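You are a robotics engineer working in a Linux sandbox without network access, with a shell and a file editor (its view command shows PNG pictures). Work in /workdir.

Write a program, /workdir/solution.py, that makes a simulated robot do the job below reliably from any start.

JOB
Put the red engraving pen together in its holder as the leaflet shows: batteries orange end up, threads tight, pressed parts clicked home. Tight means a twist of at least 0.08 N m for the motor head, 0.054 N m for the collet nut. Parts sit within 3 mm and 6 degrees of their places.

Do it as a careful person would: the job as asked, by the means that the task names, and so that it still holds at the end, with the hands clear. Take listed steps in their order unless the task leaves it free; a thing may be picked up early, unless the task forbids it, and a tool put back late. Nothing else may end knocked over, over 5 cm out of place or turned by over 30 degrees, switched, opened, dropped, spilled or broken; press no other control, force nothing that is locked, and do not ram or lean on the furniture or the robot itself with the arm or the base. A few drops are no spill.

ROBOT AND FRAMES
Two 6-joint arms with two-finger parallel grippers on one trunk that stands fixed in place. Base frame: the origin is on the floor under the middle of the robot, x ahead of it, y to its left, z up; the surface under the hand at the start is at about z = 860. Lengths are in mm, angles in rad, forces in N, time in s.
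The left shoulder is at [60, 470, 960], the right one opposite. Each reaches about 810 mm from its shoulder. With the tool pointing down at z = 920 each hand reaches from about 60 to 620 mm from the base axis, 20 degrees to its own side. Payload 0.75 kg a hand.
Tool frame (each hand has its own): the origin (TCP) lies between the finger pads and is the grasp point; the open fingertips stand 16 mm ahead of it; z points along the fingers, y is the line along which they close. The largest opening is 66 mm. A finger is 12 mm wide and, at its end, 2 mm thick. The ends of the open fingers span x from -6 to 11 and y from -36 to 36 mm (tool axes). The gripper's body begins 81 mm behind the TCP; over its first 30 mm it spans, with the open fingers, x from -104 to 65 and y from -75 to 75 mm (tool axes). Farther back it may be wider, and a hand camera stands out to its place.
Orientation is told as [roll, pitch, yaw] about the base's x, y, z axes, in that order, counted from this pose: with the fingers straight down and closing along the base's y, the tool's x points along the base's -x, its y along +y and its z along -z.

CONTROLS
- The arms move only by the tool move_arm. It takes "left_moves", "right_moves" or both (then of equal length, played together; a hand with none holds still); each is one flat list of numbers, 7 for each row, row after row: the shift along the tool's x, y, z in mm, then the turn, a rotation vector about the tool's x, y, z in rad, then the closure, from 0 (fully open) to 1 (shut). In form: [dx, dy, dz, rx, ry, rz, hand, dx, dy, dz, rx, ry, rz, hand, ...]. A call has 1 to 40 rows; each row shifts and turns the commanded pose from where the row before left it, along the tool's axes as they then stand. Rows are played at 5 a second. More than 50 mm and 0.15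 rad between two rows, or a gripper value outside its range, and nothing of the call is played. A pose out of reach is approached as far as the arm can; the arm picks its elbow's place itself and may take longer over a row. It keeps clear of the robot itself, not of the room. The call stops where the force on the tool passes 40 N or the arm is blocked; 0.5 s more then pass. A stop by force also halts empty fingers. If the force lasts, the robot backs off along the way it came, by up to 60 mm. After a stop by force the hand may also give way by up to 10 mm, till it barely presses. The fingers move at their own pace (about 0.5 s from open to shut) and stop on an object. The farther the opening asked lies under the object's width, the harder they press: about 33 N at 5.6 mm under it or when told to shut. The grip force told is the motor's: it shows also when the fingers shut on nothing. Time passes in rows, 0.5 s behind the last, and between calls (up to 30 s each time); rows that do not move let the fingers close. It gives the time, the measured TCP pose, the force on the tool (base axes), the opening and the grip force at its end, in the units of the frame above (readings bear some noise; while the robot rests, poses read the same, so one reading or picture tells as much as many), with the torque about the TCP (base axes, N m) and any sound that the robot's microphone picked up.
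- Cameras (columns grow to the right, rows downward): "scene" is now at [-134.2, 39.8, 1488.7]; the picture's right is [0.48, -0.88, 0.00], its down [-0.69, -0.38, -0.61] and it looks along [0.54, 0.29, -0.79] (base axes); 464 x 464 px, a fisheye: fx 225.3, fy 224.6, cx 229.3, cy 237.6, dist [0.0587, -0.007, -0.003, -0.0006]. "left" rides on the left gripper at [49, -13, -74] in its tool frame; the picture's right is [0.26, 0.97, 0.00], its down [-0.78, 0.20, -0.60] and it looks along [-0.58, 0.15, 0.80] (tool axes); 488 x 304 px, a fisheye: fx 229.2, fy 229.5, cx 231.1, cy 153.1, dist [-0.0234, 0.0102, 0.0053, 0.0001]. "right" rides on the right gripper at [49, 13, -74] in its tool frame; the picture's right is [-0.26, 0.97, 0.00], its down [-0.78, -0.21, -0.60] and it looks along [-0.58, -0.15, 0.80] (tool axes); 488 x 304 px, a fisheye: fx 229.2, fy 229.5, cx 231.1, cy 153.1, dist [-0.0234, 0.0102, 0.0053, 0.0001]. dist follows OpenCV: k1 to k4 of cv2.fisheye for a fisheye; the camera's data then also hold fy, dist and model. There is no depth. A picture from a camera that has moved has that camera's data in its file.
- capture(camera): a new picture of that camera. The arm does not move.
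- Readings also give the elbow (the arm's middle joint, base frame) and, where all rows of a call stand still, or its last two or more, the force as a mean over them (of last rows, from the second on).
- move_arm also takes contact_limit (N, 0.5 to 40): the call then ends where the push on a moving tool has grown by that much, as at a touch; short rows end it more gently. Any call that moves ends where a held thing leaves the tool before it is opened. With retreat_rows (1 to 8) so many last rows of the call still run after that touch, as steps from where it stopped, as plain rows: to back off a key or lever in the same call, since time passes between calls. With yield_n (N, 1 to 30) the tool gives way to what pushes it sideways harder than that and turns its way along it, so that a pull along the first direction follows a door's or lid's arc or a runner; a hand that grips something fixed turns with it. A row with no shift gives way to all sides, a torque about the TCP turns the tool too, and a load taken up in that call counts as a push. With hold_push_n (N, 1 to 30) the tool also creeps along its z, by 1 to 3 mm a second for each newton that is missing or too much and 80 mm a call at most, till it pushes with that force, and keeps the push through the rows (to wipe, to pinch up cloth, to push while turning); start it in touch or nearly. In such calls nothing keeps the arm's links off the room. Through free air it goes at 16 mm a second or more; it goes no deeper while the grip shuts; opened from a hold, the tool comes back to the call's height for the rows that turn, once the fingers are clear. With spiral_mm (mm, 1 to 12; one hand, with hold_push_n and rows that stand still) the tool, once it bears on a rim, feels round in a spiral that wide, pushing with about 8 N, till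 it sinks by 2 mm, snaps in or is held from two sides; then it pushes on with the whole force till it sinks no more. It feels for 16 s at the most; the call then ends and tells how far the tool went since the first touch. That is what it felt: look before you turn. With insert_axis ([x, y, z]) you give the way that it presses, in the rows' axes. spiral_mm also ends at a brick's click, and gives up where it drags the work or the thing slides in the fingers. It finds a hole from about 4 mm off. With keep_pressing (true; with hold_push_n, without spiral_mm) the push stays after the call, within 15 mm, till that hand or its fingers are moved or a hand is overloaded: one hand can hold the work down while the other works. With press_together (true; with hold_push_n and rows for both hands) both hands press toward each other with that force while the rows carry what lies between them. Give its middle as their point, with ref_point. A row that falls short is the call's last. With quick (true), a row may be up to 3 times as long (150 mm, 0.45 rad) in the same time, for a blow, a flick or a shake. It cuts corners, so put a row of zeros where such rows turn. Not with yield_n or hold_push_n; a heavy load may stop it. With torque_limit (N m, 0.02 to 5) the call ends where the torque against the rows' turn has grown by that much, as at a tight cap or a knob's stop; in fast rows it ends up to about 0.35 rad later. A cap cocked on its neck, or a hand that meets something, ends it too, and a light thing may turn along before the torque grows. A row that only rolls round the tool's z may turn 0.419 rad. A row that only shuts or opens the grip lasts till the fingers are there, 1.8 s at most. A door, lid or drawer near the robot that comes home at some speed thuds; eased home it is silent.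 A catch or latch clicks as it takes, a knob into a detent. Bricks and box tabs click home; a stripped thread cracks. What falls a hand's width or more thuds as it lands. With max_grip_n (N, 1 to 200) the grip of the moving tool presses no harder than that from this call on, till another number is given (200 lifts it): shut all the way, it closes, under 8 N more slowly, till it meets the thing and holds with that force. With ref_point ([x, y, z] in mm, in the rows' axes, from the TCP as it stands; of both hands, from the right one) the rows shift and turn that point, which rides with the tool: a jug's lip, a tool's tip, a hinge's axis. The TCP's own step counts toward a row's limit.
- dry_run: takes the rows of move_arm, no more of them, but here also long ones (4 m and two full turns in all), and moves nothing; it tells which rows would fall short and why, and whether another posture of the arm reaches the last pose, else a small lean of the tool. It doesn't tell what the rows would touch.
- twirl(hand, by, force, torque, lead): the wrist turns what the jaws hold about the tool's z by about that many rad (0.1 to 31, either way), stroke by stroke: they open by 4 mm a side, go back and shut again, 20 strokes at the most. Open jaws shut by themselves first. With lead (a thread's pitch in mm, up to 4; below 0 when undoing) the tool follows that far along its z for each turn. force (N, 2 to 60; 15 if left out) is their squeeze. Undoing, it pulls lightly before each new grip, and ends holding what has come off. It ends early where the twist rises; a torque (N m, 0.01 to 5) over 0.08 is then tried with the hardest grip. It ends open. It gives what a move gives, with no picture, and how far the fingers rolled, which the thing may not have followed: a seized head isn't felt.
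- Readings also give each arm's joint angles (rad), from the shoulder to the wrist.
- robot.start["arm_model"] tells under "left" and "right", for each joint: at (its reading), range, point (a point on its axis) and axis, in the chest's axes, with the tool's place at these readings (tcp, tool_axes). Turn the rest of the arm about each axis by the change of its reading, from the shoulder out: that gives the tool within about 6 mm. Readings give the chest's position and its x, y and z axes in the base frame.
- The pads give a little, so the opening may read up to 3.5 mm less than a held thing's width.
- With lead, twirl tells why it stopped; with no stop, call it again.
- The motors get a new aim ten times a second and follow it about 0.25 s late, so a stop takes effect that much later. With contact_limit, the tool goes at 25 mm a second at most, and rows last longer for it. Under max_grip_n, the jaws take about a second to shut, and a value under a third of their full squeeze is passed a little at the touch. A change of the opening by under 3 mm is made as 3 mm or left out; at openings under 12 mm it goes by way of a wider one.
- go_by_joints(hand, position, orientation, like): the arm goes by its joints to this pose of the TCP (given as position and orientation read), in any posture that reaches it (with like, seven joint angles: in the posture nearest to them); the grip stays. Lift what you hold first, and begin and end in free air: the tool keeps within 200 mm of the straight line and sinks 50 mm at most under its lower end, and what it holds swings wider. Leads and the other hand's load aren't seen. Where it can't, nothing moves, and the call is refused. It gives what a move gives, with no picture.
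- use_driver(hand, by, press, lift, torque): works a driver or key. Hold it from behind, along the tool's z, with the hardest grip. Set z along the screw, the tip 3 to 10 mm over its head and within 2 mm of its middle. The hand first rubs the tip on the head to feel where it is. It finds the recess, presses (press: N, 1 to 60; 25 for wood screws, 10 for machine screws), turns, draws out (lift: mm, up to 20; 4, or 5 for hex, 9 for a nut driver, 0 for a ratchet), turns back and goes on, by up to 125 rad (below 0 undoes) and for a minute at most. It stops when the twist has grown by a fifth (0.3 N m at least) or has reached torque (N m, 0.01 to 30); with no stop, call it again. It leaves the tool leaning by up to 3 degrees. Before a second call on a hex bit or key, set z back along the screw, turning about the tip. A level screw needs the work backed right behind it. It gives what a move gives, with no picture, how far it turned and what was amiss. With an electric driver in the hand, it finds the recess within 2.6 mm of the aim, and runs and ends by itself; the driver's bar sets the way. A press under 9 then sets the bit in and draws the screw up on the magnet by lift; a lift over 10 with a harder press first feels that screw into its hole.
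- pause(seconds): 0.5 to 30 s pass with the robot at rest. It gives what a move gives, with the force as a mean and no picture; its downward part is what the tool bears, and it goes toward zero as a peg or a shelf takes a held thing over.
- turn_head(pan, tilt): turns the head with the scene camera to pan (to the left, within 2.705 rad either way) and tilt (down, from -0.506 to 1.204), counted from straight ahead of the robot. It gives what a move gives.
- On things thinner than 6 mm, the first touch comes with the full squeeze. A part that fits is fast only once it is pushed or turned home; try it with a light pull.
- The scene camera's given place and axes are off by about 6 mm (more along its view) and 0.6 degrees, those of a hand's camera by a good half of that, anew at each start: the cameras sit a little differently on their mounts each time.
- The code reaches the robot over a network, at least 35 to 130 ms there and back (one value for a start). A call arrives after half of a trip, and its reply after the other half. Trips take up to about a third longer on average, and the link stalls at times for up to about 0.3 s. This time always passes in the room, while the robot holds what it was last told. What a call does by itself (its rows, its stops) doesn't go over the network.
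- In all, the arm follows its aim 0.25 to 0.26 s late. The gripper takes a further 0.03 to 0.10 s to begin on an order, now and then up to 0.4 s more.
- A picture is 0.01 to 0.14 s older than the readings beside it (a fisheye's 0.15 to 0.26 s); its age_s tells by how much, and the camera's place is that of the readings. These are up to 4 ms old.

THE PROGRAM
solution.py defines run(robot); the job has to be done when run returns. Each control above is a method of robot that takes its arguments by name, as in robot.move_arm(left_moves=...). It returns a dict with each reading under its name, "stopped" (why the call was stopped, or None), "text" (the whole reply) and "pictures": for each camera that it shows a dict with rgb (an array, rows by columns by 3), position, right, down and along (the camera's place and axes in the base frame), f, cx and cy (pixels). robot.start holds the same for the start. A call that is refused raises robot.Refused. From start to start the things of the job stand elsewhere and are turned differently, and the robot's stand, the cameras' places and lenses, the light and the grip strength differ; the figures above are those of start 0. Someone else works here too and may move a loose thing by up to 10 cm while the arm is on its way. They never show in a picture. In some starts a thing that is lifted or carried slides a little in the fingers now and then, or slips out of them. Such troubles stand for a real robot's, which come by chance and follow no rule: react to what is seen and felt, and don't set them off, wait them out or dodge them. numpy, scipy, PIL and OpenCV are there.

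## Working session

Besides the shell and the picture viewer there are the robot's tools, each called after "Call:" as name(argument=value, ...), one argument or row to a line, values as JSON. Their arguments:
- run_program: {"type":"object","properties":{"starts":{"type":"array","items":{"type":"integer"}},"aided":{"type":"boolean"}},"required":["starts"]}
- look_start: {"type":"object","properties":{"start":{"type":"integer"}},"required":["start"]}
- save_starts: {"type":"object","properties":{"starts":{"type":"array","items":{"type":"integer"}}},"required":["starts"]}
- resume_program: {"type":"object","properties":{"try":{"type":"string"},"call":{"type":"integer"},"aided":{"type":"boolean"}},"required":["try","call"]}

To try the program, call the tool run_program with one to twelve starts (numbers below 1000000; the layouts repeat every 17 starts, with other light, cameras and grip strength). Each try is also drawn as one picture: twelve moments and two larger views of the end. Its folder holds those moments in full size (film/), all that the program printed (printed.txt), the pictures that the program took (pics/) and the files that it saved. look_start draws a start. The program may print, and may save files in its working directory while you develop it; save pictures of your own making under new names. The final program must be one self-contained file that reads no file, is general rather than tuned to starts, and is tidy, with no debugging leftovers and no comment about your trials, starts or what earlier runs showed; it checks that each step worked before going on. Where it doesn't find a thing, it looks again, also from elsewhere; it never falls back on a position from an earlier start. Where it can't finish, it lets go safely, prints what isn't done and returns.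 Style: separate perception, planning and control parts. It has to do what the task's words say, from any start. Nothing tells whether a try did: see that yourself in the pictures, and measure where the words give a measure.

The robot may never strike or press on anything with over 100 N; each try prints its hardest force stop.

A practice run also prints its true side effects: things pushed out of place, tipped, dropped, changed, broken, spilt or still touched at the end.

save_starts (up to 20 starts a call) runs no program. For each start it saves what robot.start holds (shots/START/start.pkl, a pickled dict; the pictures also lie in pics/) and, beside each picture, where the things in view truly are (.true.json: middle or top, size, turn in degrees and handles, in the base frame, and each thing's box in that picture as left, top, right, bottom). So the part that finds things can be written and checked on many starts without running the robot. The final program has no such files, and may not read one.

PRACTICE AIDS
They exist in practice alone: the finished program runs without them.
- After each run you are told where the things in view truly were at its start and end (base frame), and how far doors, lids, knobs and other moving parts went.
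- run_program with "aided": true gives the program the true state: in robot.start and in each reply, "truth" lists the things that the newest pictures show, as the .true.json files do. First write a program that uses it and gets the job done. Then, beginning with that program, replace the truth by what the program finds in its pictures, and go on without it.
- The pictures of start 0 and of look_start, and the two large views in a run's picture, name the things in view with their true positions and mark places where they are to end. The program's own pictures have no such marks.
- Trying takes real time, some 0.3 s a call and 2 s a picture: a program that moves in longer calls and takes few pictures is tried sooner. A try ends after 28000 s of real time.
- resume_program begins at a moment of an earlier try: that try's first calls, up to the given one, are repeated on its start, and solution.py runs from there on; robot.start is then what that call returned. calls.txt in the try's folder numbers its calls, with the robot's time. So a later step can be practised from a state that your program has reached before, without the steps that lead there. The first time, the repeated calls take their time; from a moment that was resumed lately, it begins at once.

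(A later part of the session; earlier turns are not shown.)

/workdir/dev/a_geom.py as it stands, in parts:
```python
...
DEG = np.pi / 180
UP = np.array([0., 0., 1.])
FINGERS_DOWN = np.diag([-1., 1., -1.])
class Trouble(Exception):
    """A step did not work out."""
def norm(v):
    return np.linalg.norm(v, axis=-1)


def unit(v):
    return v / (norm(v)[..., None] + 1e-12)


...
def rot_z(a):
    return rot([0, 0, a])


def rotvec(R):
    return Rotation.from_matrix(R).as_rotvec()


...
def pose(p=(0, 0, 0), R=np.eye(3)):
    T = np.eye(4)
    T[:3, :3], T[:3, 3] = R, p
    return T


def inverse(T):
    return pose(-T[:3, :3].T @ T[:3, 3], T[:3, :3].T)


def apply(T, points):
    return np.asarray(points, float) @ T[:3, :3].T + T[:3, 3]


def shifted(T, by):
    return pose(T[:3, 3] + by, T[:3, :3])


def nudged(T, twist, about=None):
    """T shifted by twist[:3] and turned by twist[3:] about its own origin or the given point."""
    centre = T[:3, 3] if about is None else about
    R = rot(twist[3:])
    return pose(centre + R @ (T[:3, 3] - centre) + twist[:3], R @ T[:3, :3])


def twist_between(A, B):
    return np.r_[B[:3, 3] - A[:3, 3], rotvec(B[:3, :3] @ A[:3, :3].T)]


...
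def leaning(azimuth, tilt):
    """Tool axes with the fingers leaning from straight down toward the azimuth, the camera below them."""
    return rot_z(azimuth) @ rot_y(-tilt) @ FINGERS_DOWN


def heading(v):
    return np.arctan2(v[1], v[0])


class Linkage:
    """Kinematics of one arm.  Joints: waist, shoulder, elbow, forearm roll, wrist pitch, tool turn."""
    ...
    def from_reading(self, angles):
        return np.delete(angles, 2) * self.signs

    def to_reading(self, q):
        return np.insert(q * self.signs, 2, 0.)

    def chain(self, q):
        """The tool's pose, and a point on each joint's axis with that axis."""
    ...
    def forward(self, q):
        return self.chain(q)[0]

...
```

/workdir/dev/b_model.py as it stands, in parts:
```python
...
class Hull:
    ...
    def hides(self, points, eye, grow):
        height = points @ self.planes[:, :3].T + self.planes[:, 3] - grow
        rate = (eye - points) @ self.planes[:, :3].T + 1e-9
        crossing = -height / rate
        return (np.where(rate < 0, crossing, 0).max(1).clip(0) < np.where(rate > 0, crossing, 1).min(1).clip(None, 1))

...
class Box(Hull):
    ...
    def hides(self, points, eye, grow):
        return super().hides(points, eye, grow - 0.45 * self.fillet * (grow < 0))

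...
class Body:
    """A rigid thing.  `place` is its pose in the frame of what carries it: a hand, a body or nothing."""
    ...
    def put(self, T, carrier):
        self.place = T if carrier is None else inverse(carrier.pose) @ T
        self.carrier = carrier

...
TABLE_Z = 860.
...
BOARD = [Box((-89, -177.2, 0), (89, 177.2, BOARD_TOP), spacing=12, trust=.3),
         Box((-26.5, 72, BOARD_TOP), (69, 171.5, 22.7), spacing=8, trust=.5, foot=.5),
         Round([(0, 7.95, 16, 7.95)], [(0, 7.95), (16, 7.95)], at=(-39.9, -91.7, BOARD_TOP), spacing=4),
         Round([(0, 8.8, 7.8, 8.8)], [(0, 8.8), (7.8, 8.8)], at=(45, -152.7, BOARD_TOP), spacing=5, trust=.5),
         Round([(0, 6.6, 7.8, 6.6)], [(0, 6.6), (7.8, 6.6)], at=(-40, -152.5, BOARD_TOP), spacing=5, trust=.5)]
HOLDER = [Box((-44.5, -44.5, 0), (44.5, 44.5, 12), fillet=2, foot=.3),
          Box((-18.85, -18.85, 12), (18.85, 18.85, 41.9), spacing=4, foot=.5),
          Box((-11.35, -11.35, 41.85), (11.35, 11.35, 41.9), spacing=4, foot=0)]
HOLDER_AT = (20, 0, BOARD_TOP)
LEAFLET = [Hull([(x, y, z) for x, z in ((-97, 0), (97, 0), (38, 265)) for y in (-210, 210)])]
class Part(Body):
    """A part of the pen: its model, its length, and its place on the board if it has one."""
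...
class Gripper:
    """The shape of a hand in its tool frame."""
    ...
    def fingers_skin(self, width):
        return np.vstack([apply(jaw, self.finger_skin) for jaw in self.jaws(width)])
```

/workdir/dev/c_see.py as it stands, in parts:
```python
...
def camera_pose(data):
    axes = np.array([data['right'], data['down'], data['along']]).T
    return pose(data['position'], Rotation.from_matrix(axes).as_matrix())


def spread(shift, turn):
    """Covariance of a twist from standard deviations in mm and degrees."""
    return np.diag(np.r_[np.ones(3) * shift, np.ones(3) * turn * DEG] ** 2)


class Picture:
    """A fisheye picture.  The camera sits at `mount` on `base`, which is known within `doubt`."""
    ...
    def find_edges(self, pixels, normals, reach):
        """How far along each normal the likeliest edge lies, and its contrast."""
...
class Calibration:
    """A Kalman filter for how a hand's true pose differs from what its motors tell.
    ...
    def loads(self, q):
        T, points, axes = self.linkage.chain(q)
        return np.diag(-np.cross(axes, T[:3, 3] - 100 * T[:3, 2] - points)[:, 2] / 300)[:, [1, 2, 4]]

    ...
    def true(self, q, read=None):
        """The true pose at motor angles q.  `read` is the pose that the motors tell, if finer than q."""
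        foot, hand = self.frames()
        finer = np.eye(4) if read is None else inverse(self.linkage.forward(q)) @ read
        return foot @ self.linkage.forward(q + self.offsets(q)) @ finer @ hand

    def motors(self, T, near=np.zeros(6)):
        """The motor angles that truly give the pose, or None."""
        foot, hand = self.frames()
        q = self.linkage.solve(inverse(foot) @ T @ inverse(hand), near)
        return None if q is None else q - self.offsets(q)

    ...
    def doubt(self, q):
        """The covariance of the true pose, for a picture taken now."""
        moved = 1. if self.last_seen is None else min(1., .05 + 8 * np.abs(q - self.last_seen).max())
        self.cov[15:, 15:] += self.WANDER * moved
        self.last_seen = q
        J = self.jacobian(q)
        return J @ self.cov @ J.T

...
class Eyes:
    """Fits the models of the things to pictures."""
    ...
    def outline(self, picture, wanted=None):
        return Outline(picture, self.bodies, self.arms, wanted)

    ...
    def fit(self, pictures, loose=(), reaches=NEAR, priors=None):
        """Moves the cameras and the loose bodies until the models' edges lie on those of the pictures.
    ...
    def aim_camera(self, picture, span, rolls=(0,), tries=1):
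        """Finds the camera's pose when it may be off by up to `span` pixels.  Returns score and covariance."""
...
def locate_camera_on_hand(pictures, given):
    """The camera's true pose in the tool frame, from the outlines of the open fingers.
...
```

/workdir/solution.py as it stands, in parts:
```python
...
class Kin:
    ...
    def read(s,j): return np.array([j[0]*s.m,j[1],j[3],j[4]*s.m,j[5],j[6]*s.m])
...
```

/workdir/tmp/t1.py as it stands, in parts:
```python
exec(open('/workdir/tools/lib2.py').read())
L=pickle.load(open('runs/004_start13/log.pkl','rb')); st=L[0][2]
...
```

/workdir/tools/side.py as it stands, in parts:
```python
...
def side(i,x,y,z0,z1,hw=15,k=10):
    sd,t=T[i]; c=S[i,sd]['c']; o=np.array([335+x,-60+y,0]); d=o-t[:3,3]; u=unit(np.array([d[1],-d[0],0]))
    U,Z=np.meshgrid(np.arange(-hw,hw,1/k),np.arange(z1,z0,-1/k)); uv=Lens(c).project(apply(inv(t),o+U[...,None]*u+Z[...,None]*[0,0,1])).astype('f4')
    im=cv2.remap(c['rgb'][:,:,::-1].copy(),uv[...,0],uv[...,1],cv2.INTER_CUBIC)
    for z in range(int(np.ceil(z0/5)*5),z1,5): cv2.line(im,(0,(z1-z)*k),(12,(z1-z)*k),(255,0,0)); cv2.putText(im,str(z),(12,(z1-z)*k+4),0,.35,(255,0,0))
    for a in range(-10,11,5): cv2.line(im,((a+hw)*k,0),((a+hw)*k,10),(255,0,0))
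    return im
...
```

View /workdir/tmp/a.png

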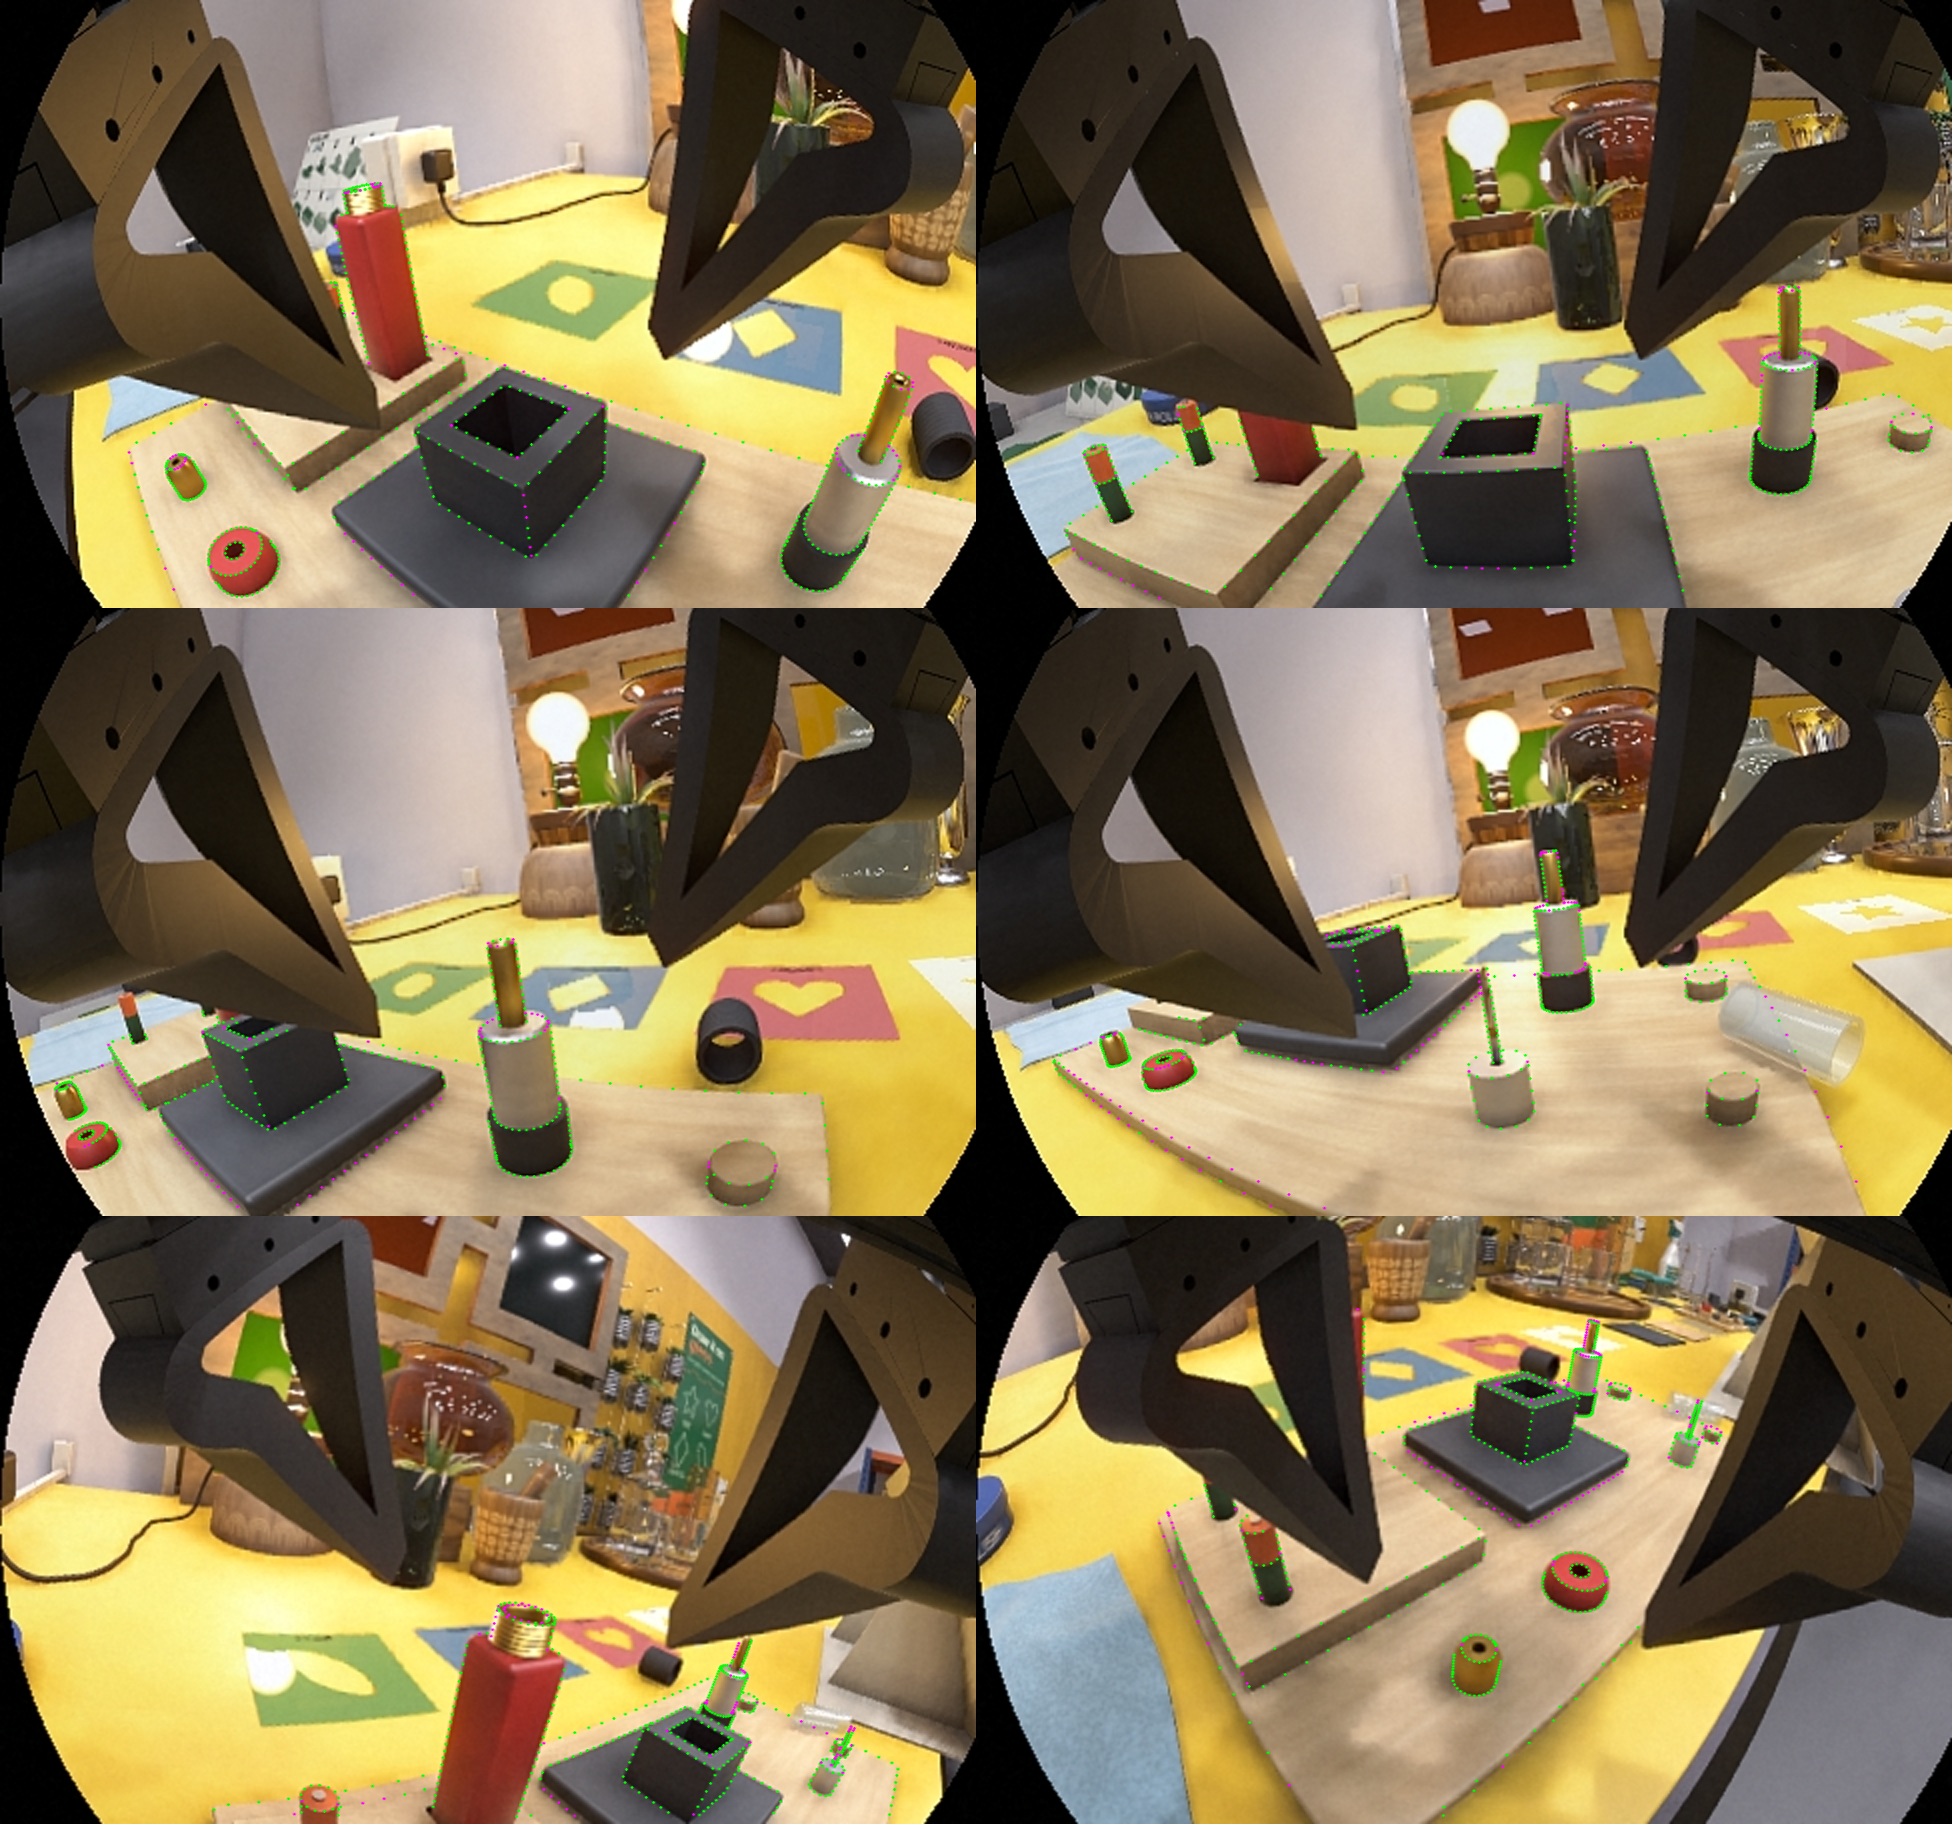

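```bash
cd /workdir && cat > dev/d_plan.py <<'EOF'
# ======================================================================================================
# Planning
# ======================================================================================================

GRIP_POINT = np.array([3., 0., 13.])


def hand_at(point, R):
    """The tool pose with these axes that has the point between its fingertips."""
    return pose(point - R @ GRIP_POINT, R)


class Planner:
    """Finds postures and paths that are in reach and keep clear of the things and of the other arm."""
    LINK_RADIUS = 42.
    TRAVEL_MARGIN = 16.

    def __init__(self, bodies, obstacles, arms):
        self.bodies, self.obstacles, self.arms = bodies, obstacles, arms

    def other(self, arm):
        return next(other for other in self.arms if other is not arm)

    @staticmethod
    def link_points(arm, q):
        shoulder, _, elbow, wrist = arm.linkage.chain(q)[1][:4]
        return np.vstack([np.linspace(shoulder, elbow, 8)[3:], np.linspace(elbow, wrist, 11)[1:]])

    def clearance(self, arm, q, width, touching=(), other=True):
        """The least gap around the arm at q, less an allowance for the parts that are not placed as finely.

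        The fingers and what they hold may touch the bodies in `touching`.  `other` is True for the other
        arm as it stands, a list of its postures with its width, or False.
        """
        T = arm.calibration.true(q)
        fine = [apply(T, arm.gripper.fingers_skin(width))]
        fine += [apply(T @ body.place, body.skin) for body in self.bodies if body.carrier is arm and body not in touching]
        fine, frame, links = np.vstack(fine), apply(T, arm.gripper.frame_skin), self.link_points(arm, q)
        points = np.vstack([fine, frame, links])
        allowance = np.r_[np.zeros(len(fine)), np.full(len(frame), 4), np.full(len(links), self.LINK_RADIUS)]
        gap = (points[:, 2] - allowance).min() - TABLE_Z
        for body in self.bodies + self.obstacles:
            if body.carrier not in self.arms:
                first = len(fine) * (body in touching)
                local = apply(inverse(body.pose), points[first:])
                extra = 5 * (body in self.obstacles)
                gap = min([gap] + [(shape.distance(local) - allowance[first:]).min() - extra for shape in body.shapes])
        partner = self.other(arm)
        for q_other, width_other in [(partner.q, partner.width)] if other is True else other or ():
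            T_other = partner.calibration.true(q_other)
            gap = min(gap, (norm(points[:, None] - self.link_points(partner, q_other)).min(1) - allowance).min()
                      - self.LINK_RADIUS - 5)
            if norm(T_other[:3, 3] - T[:3, 3]) < 500:
                solids = partner.gripper.solids(T_other, width_other)
                solids += [(shape, T_other @ body.place) for body in self.bodies if body.carrier is partner for shape in body.shapes]
                gap = min([gap] + [(shape.distance(apply(inverse(F), points)) - allowance).min() - 12 for shape, F in solids])
        return gap

    @staticmethod
    def posture(arm, T, near=np.zeros(6), slack=4.):
        """Motor angles for a pose that leave the arm some reach to spare, or None."""
        q = arm.calibration.motors(T, near)
        return None if q is None or arm.linkage.slack(arm.linkage.forward(q)) < slack else q

    @staticmethod
    def strain(arm, q):
        """How awkward a posture is for fine moves: stretched out, or with the wrist straight or twisted."""
        slack = arm.linkage.slack(arm.linkage.forward(q))
        return 12 / slack + 4 * max(0, .45 - abs(q[4])) + .25 * q[3] ** 2 + max(0, abs(q[5]) - 2.6) * 3

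    def leg_is_clear(self, arm, start, end, margin):
        reach = np.abs(end - start) @ [600, 550, 450, 180, 230, 110] + 1e-6
        done = 0.
        while done < 1:
            gap = self.clearance(arm, start + (end - start) * done, arm.width)
            if gap < margin:
                return False
            done += max(gap - margin, 10) / reach
        return True

    def detours(self, arm, q):
        """Postures above this one and drawn back from it."""
        T = arm.calibration.true(q)
        back = unit((arm.linkage.shoulder - T[:3, 3]) * [1, 1, 0])
        shifts = [UP * rise + away for rise in (0, 40, 90, 160, 240) for away in (0, 70 * back, 160 * back, np.array([-110, 0, 0]))]
        found = [self.posture(arm, shifted(T, shift), q) for shift in shifts[1:]]
        return [via for via in found if via is not None and self.clearance(arm, via, arm.width) > self.TRAVEL_MARGIN]

    def route(self, arm, goal):
        """Postures to go through on the way to the goal, the goal last."""
        start, checked = arm.q, {}
        leaving, arriving = (min(self.TRAVEL_MARGIN, self.clearance(arm, q, arm.width) - 2) for q in (start, goal))
        if self.leg_is_clear(arm, start, goal, max(min(leaving, arriving), 8)):
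            return [goal]

        def clear(a, b):
            if (id(a), id(b)) not in checked:
                margin = min(leaving if a is start else self.TRAVEL_MARGIN, arriving if b is goal else self.TRAVEL_MARGIN)
                checked[id(a), id(b)] = self.leg_is_clear(arm, a, b, margin)
            return checked[id(a), id(b)]

        first, last = self.detours(arm, start), self.detours(arm, goal)
        paths = [[start, via, goal] for via in first + last] + [[start, a, b, goal] for a in first for b in last]
        paths.sort(key=lambda path: norm(np.diff(path, axis=0) * [1, 1, .8, .3, .4, .2]).sum() + .1 * len(path))
        for path in paths:
            if clear(*path[:2]) and clear(*path[-2:]) and clear(*path[1:3]):
                return path[1:]
        raise Trouble(f'the {arm.side} arm has no clear way')

    @staticmethod
    def cheapest(options, gap_of, wanted, least):
        """Of (cost, choice) pairs the best, where each mm by which the gap falls short of `wanted` costs too."""
        best, lowest = None, np.inf
        for cost, choice in sorted(options, key=lambda option: option[0]):
            if cost >= lowest:
                break
            gap = gap_of(choice)
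            cost += 2 * max(0, 1 - (gap - least) / (wanted - least)) ** 2
            if gap >= least and cost < lowest:
                best, lowest = choice, cost
        return lowest, best

    def viewpoint(self, arm, target, azimuths, tilts, distances, cost=lambda azimuth: 0, other=True, sights=()):
        """A posture from which the hand's camera has the target in the middle, or None.

        Tilts and distances are listed with the best first.  The other hand must not hide the `sights`.
        """
        options = []
        for azimuth, (i, tilt), (j, distance) in itertools.product(azimuths, enumerate(tilts), enumerate(distances)):
            R = leaning(azimuth, tilt * DEG)
            T = pose(target - R @ (arm.mount[:3, 3] + arm.mount[:3, 2] * distance), R)
            q = self.posture(arm, T)
            if q is not None:
                options.append((cost(azimuth) + .15 * i + .25 * j + .3 * self.strain(arm, q), q))
        partner = self.other(arm)

        def gap_of(q):
            eye = apply(arm.calibration.true(q), arm.mount[:3, 3])
            q_other, width = (partner.q, partner.width) if other is True else other[0] if other else (None, None)
            for shape, T in partner.gripper.solids(partner.calibration.true(q_other), width) if len(sights) else ():
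                if shape.hides(apply(inverse(T), sights), apply(inverse(T), eye), 1.).any():
                    return -1
            return self.clearance(arm, q, 66, other=other)

        return self.cheapest(options, gap_of, 25, 12)[1]

    def parking(self, arm):
        """A posture that leaves the work to the other arm."""
        options = []
        for waist, radius, height in itertools.product((15, 30, 45, 60, 75), (230, 300), (1080, 1140, 1200)):
            R = leaning(arm.linkage.mirror * waist * DEG, 15 * DEG)
            point = arm.linkage.shoulder * [1, 1, 0] + rot_z(arm.linkage.mirror * waist * DEG) @ [radius, 0, height]
            q = self.posture(arm, pose(point, R))
            if q is not None:
                options.append((abs(waist - 45) / 60 + (height - 1080) / 200 + (radius - 230) / 300, q))
        return self.cheapest(options, lambda q: self.clearance(arm, q, 66, other=False), 45, 15)[1]


EOF
cat > dev/e_ctrl.py <<'EOF'
# ======================================================================================================
# Control
# ======================================================================================================

class Rig:
    """The robot: makes the calls and keeps both arms' readings up to date."""

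    def __init__(self, robot):
        self.robot, self.text, self.stopped = robot, '', None
        self.arms = [Arm(self, side, robot.start) for side in ('left', 'right')]

    def call(self, name, **arguments):
        try:
            reply = getattr(self.robot, name)(**arguments)
        except self.robot.Refused as refusal:
            raise Trouble(f'{name} was refused: {refusal}') from None
        if 'left_position' in reply:
            self.text, self.stopped = reply['text'], reply['stopped']
            for arm in self.arms:
                arm.note(reply)
        return reply


class Arm:
    """One arm.  `pose` is the true pose of its tool, `aim` the pose that its motors were last told.

    The joints are soft and stick, so the aim has to lead the wanted pose; `lead` is that twist.
    """
    STIFFNESS = np.array([43., 265., 227., 10.4, 37., 10.4]) * 1e3
    SAG = np.array([.010, .0065, .012])
    FULL_WIDTH = 66.

    def __init__(self, rig, side, start):
        model = start['arm_model'][side]
        self.rig, self.side, self.latest = rig, side, None
        self.linkage = Linkage(side, np.add(model['point'][1], np.round(start['chest position'])))
        self.calibration = Calibration(self.linkage)
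        given = camera_pose(start['pictures'][side])
        self.mount = self.given_mount = inverse(self.linkage.forward(self.linkage.from_reading(model['at']))) @ given
        self.gripper = Gripper(self.mount)
        self.note(start)
        self.aim, self.lead, self.closure = None, np.zeros(6), 0.

    def note(self, reply):
        self.q = self.linkage.from_reading(reply[f'{self.side}_joint angles'])
        R = Rotation.from_euler('xyz', reply[f'{self.side}_orientation']).as_matrix() @ FINGERS_DOWN
        self.read = pose(reply[f'{self.side}_position'], R)
        self.pose = self.calibration.true(self.q, self.read)
        self.width = reply[f'{self.side}_grip_width']
        self.force, self.torque = np.array(reply[f'{self.side}_contact_force']), np.array(reply[f'{self.side}_torque'])

    def picture(self, data=None):
        data = data or self.rig.call('capture', camera=self.side)['pictures'][self.side]
        self.read = camera_pose(data) @ inverse(self.given_mount)
        self.pose = self.calibration.true(self.q, self.read)
        self.latest = Picture(data, self.pose, self.mount, self.calibration.doubt(self.q), self)
        return self.latest

    def learn(self, cov):
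        """Takes the fitted pose of the latest picture into the calibration."""
        correction = twist_between(self.calibration.true(self.q, self.read), self.latest.base)
        self.calibration.learn(self.q, correction, cov)
        self.pose = self.calibration.true(self.q, self.read)

    def swing_to(self, q):
        """Goes by the joints to these motor angles, leading them by what the arm's weight takes away."""
        told = q - self.calibration.loads(q) @ self.SAG
        self.aim = self.linkage.forward(told)
        self.lead = twist_between(self.linkage.forward(q), self.aim)
        self.rig.call('go_by_joints', hand=self.side, position=self.aim[:3, 3].tolist(),
                      orientation=Rotation.from_matrix(self.aim[:3, :3] @ FINGERS_DOWN).as_euler('xyz').tolist(),
                      like=self.linkage.to_reading(told).tolist())

    def aim_for(self, T):
        q = self.calibration.motors(T, self.q)
        aim = None if q is None else nudged(self.linkage.forward(q), self.lead)
        if aim is None or self.linkage.slack(aim) < .5:
            raise Trouble(f'a pose is out of the {self.side} arm\'s reach')
        return aim

    def play(self, aims, still=0, **options):
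        """Sends the motors through these aims, one a row."""
        rows = []
        for aim in aims:
            step = inverse(self.aim) @ aim
            rows += [*step[:3, 3], *rotvec(step[:3, :3]), self.closure]
            self.aim = aim
        rows += [0, 0, 0, 0, 0, 0, self.closure] * still
        self.rig.call('move_arm', **{f'{self.side}_moves': [float(x) for x in rows]}, **options)
        if self.rig.stopped:
            self.aim = None
            raise Trouble(f'the {self.side} arm was stopped: {self.rig.stopped}')

    def glide(self, T, step=10.):
        """Moves the tool straight to a pose, at most `step` a row."""
        if self.aim is None:
            self.swing_to(self.q)
        twist = twist_between(self.aim, self.aim_for(T))
        rows = min(40, int(max(norm(twist[:3]) / step, norm(twist[3:]) / .08)) + 1)
        self.play([nudged(self.aim, twist * (i + 1) / rows) for i in range(rows)])

    def miss(self, T, point):
        """How far the tool's own point lies from where the pose would have it."""
        return apply(T, point) - apply(self.pose, point)

    def settle(self, T, point=GRIP_POINT, across=.4, along=.8, step=10., tries=12):
        """Moves to a pose and corrects until the tool's own point is there.  Returns whether it is."""
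        self.glide(T, step)
        for i in range(tries):
            miss, turn = self.miss(T, point), twist_between(self.pose, T)[3:]
            askew = norm(turn) > 1.2 * DEG and i < tries // 2
            if norm(miss[:2]) < across and abs(miss[2]) < along and not askew:
                return True
            turn = turn * .8 * askew
            self.lead = self.lead + np.r_[miss - np.cross(turn, T[:3, :3] @ point), turn]
            self.glide(T)
        return False

    def set_width(self, width, force=None):
        """Opens or shuts the fingers, and waits until they are there."""
        if self.aim is None:
            self.swing_to(self.q)
        self.closure = float(np.clip(1 - width / self.FULL_WIDTH, 0, 1))
        self.play([], 1, **({} if force is None else {'max_grip_n': force}))


EOF
cat > dev/z_dev.py <<'EOF'
# ---- development harness (not part of the final program) ----
import pickle, time, traceback, io, os, sys
np.set_printoptions(precision=2,suppress=True,linewidth=200)
class Rec:
    def __init__(s,r): s.r=r; s.start=r.start; s.Refused=r.Refused; s.n=0; s.log=[]; s.clock=r.start.get('clock',0); s.truth=r.start.get('truth')
    def __getattr__(s,name):
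        f=getattr(s.r,name)
        def g(**kw):
            s.n+=1
            try: d=f(**kw)
            except s.Refused as e: print('REFUSED',s.n,name,e); raise
            s.clock=d.get('clock',s.clock); s.truth=d.get('truth',s.truth); s.log.append((s.n,name,kw,{k:v for k,v in d.items() if k!='pictures'}))
            snd=[l for l in d.get('text','').split('\n') if l and not l.startswith(('left','right','clock','chest','head pan','picture','truth'))]
            if snd and name!='capture': print('  [%d %s]'%(s.n,name),' | '.join(snd)[:300])
            return d
        return g
REC=None
class Pk(pickle.Pickler):
    def persistent_id(s,o):
        if o is REC: return 'robot'
        if isinstance(o,type) and globals().get(o.__name__) is o and o.__module__==Rec.__module__: return o.__name__
        if isinstance(o,dict) and o and all(isinstance(k,float) for k in o): return 'empty'
        if isinstance(o,np.ndarray) and o.dtype==np.float32 and o.ndim==3: return 'none'
class Up(pickle.Unpickler):
    def persistent_load(s,k): return REC if k=='robot' else {} if k=='empty' else None if k=='none' else globals()[k]
def dump(o,f): 
    with open(f,'wb') as h: Pk(h).dump(o)
def load(f): return Up(open(f,'rb')).load()
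def revive(p): p.image=cv2.GaussianBlur(p.rgb.astype('f4'),(0,0),.7); return p
def ckpt(job,tag):
    dump((job,REC.n),'ck_%s.pkl'%tag); print('== checkpoint',tag,'call',REC.n,'t=%.0f real %.0f'%(REC.clock,time.time()-T0))
def restore(path):
    job,REC.n=load(path); return job
def overlay(eyes,p,sc=2,wanted=None):
    im=cv2.resize(np.ascontiguousarray(p.rgb[:,:,::-1]),None,fx=sc,fy=sc,interpolation=cv2.INTER_CUBIC); o=eyes.outline(p,wanted); off,c=p.find_edges(o.pixels,o.normals,2)
    for u,r,k in zip(o.pixels,off,c): cv2.circle(im,tuple(np.round(((u+.5)*sc-.5)*8).astype(int).tolist()),6,(0,255,0) if abs(r)<.6 and k>2 else (255,0,255),-1,cv2.LINE_AA,3)
    return np.ascontiguousarray(im[::-1,::-1]) if p.arm else im
def snap(eyes,pics,tag=''):
    dump((eyes.bodies,eyes.arms,pics),'v%04d_%s.pkl'%(REC.n,tag.replace(' ','_')))
def run(robot):
    global REC,T0
    REC=Rec(robot); T0=time.time()
    try: main(REC)
    except Exception: traceback.print_exc(file=sys.stdout)
    finally:
        pickle.dump(REC.log,open('log.pkl','wb')); print('calls',REC.n,'real %.0f'%(time.time()-T0)); print(' '*3000)
EOF
cat > tools/lib2.py <<'EOF'
import sys,pickle,json,glob,time,os
for f in ('a_geom','b_model','c_see','d_plan','e_ctrl','f_job','z_dev'):
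    if os.path.exists(f'/workdir/dev/{f}.py'): exec(compile(open(f'/workdir/dev/{f}.py').read(),f,'exec'))
def grid(ims,cols,out='/workdir/tmp/a.png'):
    h=max(i.shape[0] for i in ims); w=max(i.shape[1] for i in ims); ims=[cv2.copyMakeBorder(i,0,h-i.shape[0],0,w-i.shape[1],0) for i in ims]
    while len(ims)%cols: ims.append(np.zeros_like(ims[0]))
    cv2.imwrite(out,np.vstack([np.hstack(ims[i:i+cols]) for i in range(0,len(ims),cols)]))
def rundir(n): return glob.glob('/workdir/runs/%03d_*'%int(n))[0]
def view(run,call):
    f=glob.glob(rundir(run)+'/v%04d_*.pkl'%int(call))[-1]; b,a,p=load(f); return Eyes(b,a),[revive(x) for x in p],f.split('/')[-1][:-4]
EOF
cat > tools/v.py <<'EOF'
# v.py run call... [z=zoom] [raw] : overlays (z: crop about the middle)
exec(open('/workdir/tools/lib2.py').read())
z=[float(a[2:]) for a in sys.argv if a.startswith('z=')]; raw='raw' in sys.argv; ims=[]
for c in [a for a in sys.argv[2:] if a.isdigit()]:
    e,ps,name=view(sys.argv[1],c)
    for p in ps:
        sc=z[0] if z else 1.3
        im=overlay(e,p,sc) if not raw else np.ascontiguousarray(cv2.resize(p.rgb[::-1,::-1,::-1],None,fx=sc,fy=sc,interpolation=cv2.INTER_CUBIC))
        if z and sc>2: cx,cy=int((487-p.centre[0])*sc),int((303-p.centre[1]+22)*sc); im=im[max(0,cy-300):cy+300,cx-240:cx+240].copy()
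        cv2.putText(im,name+' '+(p.arm.side[0] if p.arm else ''),(3,14),0,.5,(255,255,0),1); ims.append(im)
grid(ims,min(len(ims),1950//ims[0].shape[1]))
EOF
cat > mk <<'EOF'
#!/bin/sh
# mk [experiment] : build solution.py
cd /workdir/dev
if [ -n "$1" ]; then cat a_geom.py b_model.py c_see.py d_plan.py e_ctrl.py f_job.py z_dev.py $1.py > ../solution.py
else cat a_geom.py b_model.py c_see.py d_plan.py e_ctrl.py f_job.py g_run.py > ../solution.py; fi
python -m py_compile ../solution.py
EOF
chmod +x mk
cat > dev/f_job.py <<'EOF'
# ======================================================================================================
# The job
# ======================================================================================================

class Job:
    def __init__(self, robot):
        self.rig = Rig(robot)
        self.arms = self.rig.arms
        self.board = Body('board', BOARD)
        self.holder = Body('holder', HOLDER, pose(HOLDER_AT), self.board)
        self.parts = {name: Part(name) for name in Part.KINDS}
        self.bodies, self.obstacles = [self.board, self.holder], []
        for part in self.parts.values():
            if part.home:
                part.place, part.carrier = pose(part.home), self.board
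                self.bodies.append(part)
        self.eyes, self.planner = Eyes(self.bodies, self.arms), Planner(self.bodies, self.obstacles, self.arms)

    def travel(self, arm, goal):
        for q in self.planner.route(arm, goal):
            arm.swing_to(q)

    def look(self, arms, loose=(), reaches=Eyes.NEAR, tag=''):
        pictures = [arm.picture() for arm in arms]
        before = [p.base for p in pictures], [b.pose for b, _ in loose]
        cov = self.eyes.fit(pictures, loose, reaches)
        for arm, picture in zip(arms, pictures):
            arm.learn(cov[picture])
        print(' look', REC.n, tag, *['%s %s %.2f' % (p.arm.side[0], twist_between(b, p.base) * [1, 1, 1, 57, 57, 57], self.eyes.score([p], None)[0]) for b, p in zip(before[0], pictures)])
        for T, (b, _) in zip(before[1], loose):
            print('     ', b.name, b.pose[:3, 3], 'axis', b.pose[:2, 2] / DEG, 'moved', twist_between(T, b.pose) * [1, 1, 1, 57, 57, 57], 'sd', np.sqrt(np.diag(cov[b])) * [1, 1, 1, 57, 57, 57], *['%.2f/%.0f' % self.eyes.score([p], [b]) for p in pictures])
        snap(self.eyes, pictures, tag)
        return pictures

    def calibrate(self, arm):
        target = self.holder.point(20)
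        toward = heading(target - arm.linkage.shoulder)
        for i, (turn, tilts, distances) in enumerate([(0, (15, 25), (260, 300)), (-35, (30, 40), (220, 260)), (35, (25, 35), (220, 260))]):
            q = self.planner.viewpoint(arm, target, toward + (turn + np.array([0, -10, 10, -20, 20])) * DEG, tilts, distances, lambda a: abs(a - toward - turn * DEG))
            self.travel(arm, q)
            picture = arm.picture()
            if i == 0:
                arm.mount, found = locate_camera_on_hand([picture], arm.given_mount)
                print('mount', twist_between(arm.given_mount, arm.mount), found)
            b = picture.base
            score, cov = self.eyes.aim_camera(picture, 40 if i == 0 else 16, (-6, -3, 0, 3, 6) if i == 0 else (-2, 0, 2), 2)
            arm.learn(cov)
            print('cal', REC.n, arm.side, score, twist_between(b, picture.base) * [1, 1, 1, 57, 57, 57])
            snap(self.eyes, [picture], 'cal')


EOF
cat > dev/x1.py <<'EOF'
def main(robot):
    J=Job(robot); L,R=J.arms; P=J.planner
    J.board.place=pose((335,-60,860)); J.obstacles.append(Body('leaflet',LEAFLET,pose((322,-509,860))))
    for a in (L,R): a.swing_to(P.posture(a,shifted(a.pose,UP*50)))
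    J.travel(R,P.parking(R)); J.calibrate(L); J.travel(L,P.parking(L)); J.calibrate(R); J.travel(R,P.parking(R))
    ckpt(J,'cal')
    b=J.parts['barrel']
    T=hand_at(b.point(70),leaning(-90*DEG,25*DEG))
    J.travel(L,P.posture(L,shifted(T,UP*50))); L.set_width(42)
    J.look([L],[(b,spread((.5,.5,.1),(.7,.7,2)))],tag='pre')
    T=hand_at(b.point(70),leaning(-90*DEG,25*DEG))
    n=REC.n; print(L.settle(shifted(T,UP*8),across=.6,along=2),REC.n-n,L.miss(T,GRIP_POINT)); n=REC.n
    print(L.settle(T,step=4),REC.n-n,L.miss(T,GRIP_POINT),twist_between(L.pose,T)[3:]/DEG,L.lead)
    J.look([L],[(b,spread((.5,.5,.1),(.7,.7,2)))],tag='at')
    L.set_width(0,20); print('w',L.width,L.miss(T,GRIP_POINT),robot.log[-1][3]['left_grip_force'])
    J.look([L],[(b,spread((.5,.5,.1),(.7,.7,2)))],tag='shut')
    b.put(b.pose,L); ckpt(J,'shut')
    for h in (4,8,12,16,20,30,60):
        L.glide(shifted(T,UP*h),4); print(h,L.miss(shifted(T,UP*h),GRIP_POINT),L.force,L.width)
    J.look([L],[(b,spread((1,.5,1),(2,2,1)))],tag='held')
    ckpt(J,'held')
EOF
./mk x1
```

```text
(no output)
```

Call:
run_program(
  starts=[13],
)

```text
start 13: the program ran to its end; ended at 47 s after 46 calls; force stops 0; side effects: ek barrel is still touched; picture: runs/008_start13/film.png
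truly, at the start (base frame, mm): battery barrel middle [383.0, 34.0, 917.0], turned -90.0 degrees; battery middle [383.0, 89.0, 891.0], turned -90.0 degrees; battery middle [328.0, 89.0, 891.0], turned -90.0 degrees; rubber grip sleeve middle [456.0, -201.0, 872.0], turned 97.0 degrees; motor head middle [380.0, -152.0, 902.0], turned -90.0 degrees; nose ring middle [275.0, -5.0, 873.0], turned -90.0 degrees; yellow-banded burr middle [295.0, -152.0, 893.0], turned -90.0 degrees; collet nut middle [271.0, 52.0, 877.0], turned -90.0 degrees; clear guard cap middle [321.0, -233.0, 878.0], turned -53.0 degrees; pen parts board middle [335.0, -60.0, 872.0], turned -90.0 degrees; assembly holder middle [355.0, -60.0, 890.0], turned -90.0 degrees; engraving pen leaflet middle [322.0, -509.0, 993.0], turned -90.0 degrees; polishing cloth middle [335.0, 246.0, 861.0], its own corners [[236.0, 353.0, 861.0], [225.0, 159.0, 861.0], [422.0, 146.0, 862.0], [433.0, 340.0, 862.0]], 100% lying open; heart stencil middle [530.0, -235.0, 860.0], turned -94.0 degrees; star stencil middle [535.0, -370.0, 860.0], turned -87.0 degrees; leaf stencil middle [530.0, 35.0, 860.0], turned -92.0 degrees
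truly, at the end (base frame, mm): battery barrel middle [383.0, 34.0, 959.0], turned -90.0 degrees; battery middle [383.0, 89.0, 891.0], turned -90.0 degrees; battery middle [328.0, 89.0, 891.0], turned -90.0 degrees; rubber grip sleeve middle [456.0, -201.0, 872.0], turned 97.0 degrees; motor head middle [380.0, -152.0, 902.0], turned -90.0 degrees; nose ring middle [275.0, -5.0, 873.0], turned -90.0 degrees; collet nut middle [271.0, 52.0, 877.0], turned -90.0 degrees; clear guard cap middle [321.0, -233.0, 878.0], turned -53.0 degrees; assembly holder middle [355.0, -60.0, 890.0], turned -90.0 degrees; pen parts board middle [335.0, -60.0, 872.0], turned -90.0 degrees; leaf stencil middle [530.0, 35.0, 860.0], turned -92.0 degrees; diamond stencil middle [535.0, -100.0, 860.0], turned -88.0 degrees; polishing cloth middle [335.0, 246.0, 861.0], its own corners [[236.0, 353.0, 861.0], [225.0, 159.0, 861.0], [422.0, 146.0, 862.0], [433.0, 340.0, 862.0]], 100% lying open; engraving pen leaflet middle [322.0, -509.0, 993.0], turned -90.0 degrees; top left drawer unit drawer middle [453.0, 35.0, 744.0], slid to 0.0 (shut 0.0, open 475.0); silver polish tin lid middle [505.0, 250.0, 879.0], turned -90.0 degrees
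truly, parts that move: top left drawer unit drawer slides from 0 (shut) to 475 (open) mm: 0 at the start, 0 to 0 on the way, 0 at the end
```

```bash
cd /workdir && cat runs/008_start13/printed.txt | cut -c1-260 | grep -v '^ *$'; ls runs/008_start13; head -5 runs/008_start13/calls.txt | cut -c1-200
```

```text
mount [ 2.05  4.83 -6.29 -0.   -0.    0.  ] 0.984375
cal 5 left 0.619995563913953 [-2.27 -3.71  2.76 -2.54  1.    1.24]
cal 7 left 0.5876325825916844 [-1.61  0.03 -0.74  0.37 -0.38 -0.43]
cal 9 left 0.6401422601893457 [-2.23  1.47 -3.06  0.29  0.41 -0.56]
mount [-0.07  0.84 -1.47 -0.   -0.   -0.  ] 1.0
cal 12 right 0.6288212429516877 [ 0.71 -1.27  0.17 -1.15 -0.53  2.12]
cal 14 right 0.6277164924415458 [ 2.78 -0.75 -1.9  -0.76  0.38 -0.15]
cal 17 right 0.6297385447483554 [ 0.01  1.56 -0.82 -0.1   0.09  0.24]
== checkpoint cal call 19 t=24 real 26
 look 22 pre l [-0.67 -0.14  0.25  0.01  0.06 -0.08] 0.34
      barrel [383.43  34.04 868.99] axis [-0.16  0.12] moved [ 0.28  0.24 -0.01 -0.12 -0.16 -0.88] sd [0.3  0.44 0.1  0.35 0.21 0.9 ] 0.48/72
True 8 [-0.5   0.2  -8.53]
True 5 [ 0.07 -0.35 -0.23] [0.17 0.39 0.03] [ 1.69 -2.98  8.64 -0.02 -0.02  0.  ]
 look 36 at l [ 0.16 -0.91  0.69  0.12  0.23  0.16] 0.38
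      barrel [383.08  33.69 868.99] axis [ 0.21 -0.48] moved [-0.35 -0.36 -0.    0.6   0.36  1.26] sd [0.23 0.39 0.1  0.34 0.17 0.73] 0.46/87
w 21.0 [-0.32  1.02 -0.78] 18.8
 look 38 shut l [ 0.04 -0.13  0.26 -0.06  0.12 -0.02] 0.40
      barrel [383.16  33.6  868.98] axis [ 0.22 -0.29] moved [ 0.07 -0.09 -0.01 -0.18  0.01  0.2 ] sd [0.22 0.39 0.1  0.32 0.16 0.74] 0.42/87
== checkpoint shut call 38 t=40 real 40
4 [-0.32  1.15  2.96] [ 3.6 -3.7  1. ] 21.0
8 [-0.09  1.03  6.97] [ 0.7  0.1 -0.1] 21.0
12 [0.57 0.73 9.69] [-2.5  1.4 -2.4] 21.0
16 [ 0.71  0.64 11.81] [-0.1 -0.6 -3.8] 21.0
20 [ 0.44  0.75 12.94] [ 0.  -1.1 -4.6] 21.0
30 [ 0.32  0.88 14.73] [-0.2 -0.9 -4.6] 21.0
60 [-0.39  2.1  17.38] [ 1.7 -1.5 -5.1] 21.0
 look 46 held l [-0.06 -0.08  0.28 -0.13 -0.05 -0.13] 0.49
      barrel [382.22  33.79 910.66] axis [ 0.96 -1.61] moved [ 0.12 -0.23 -0.39  0.26 -0.14  0.1 ] sd [0.16 0.22 0.24 0.27 0.12 0.63] 0.48/98
== checkpoint held call 46 t=47 real 50
calls 46 real 50
calls.txt
ck_cal.pkl
ck_held.pkl
ck_shut.pkl
film
film.png
log.pkl
pics
printed.txt
solution.py
v0005_cal.pkl
v0007_cal.pkl
v0009_cal.pkl
v0012_cal.pkl
v0014_cal.pkl
v0017_cal.pkl
v0022_pre.pkl
v0036_at.pkl
v0038_shut.pkl
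v0046_held.pkl
1 1.1 s go_by_joints
2 2.1 s go_by_joints
3 3.9 s go_by_joints
4 5.7 s go_by_joints
5 5.7 s capture
```

```bash
cd /workdir && python tools/v.py 8 5 22 36 46 z=2
```

```text
(no output)
```

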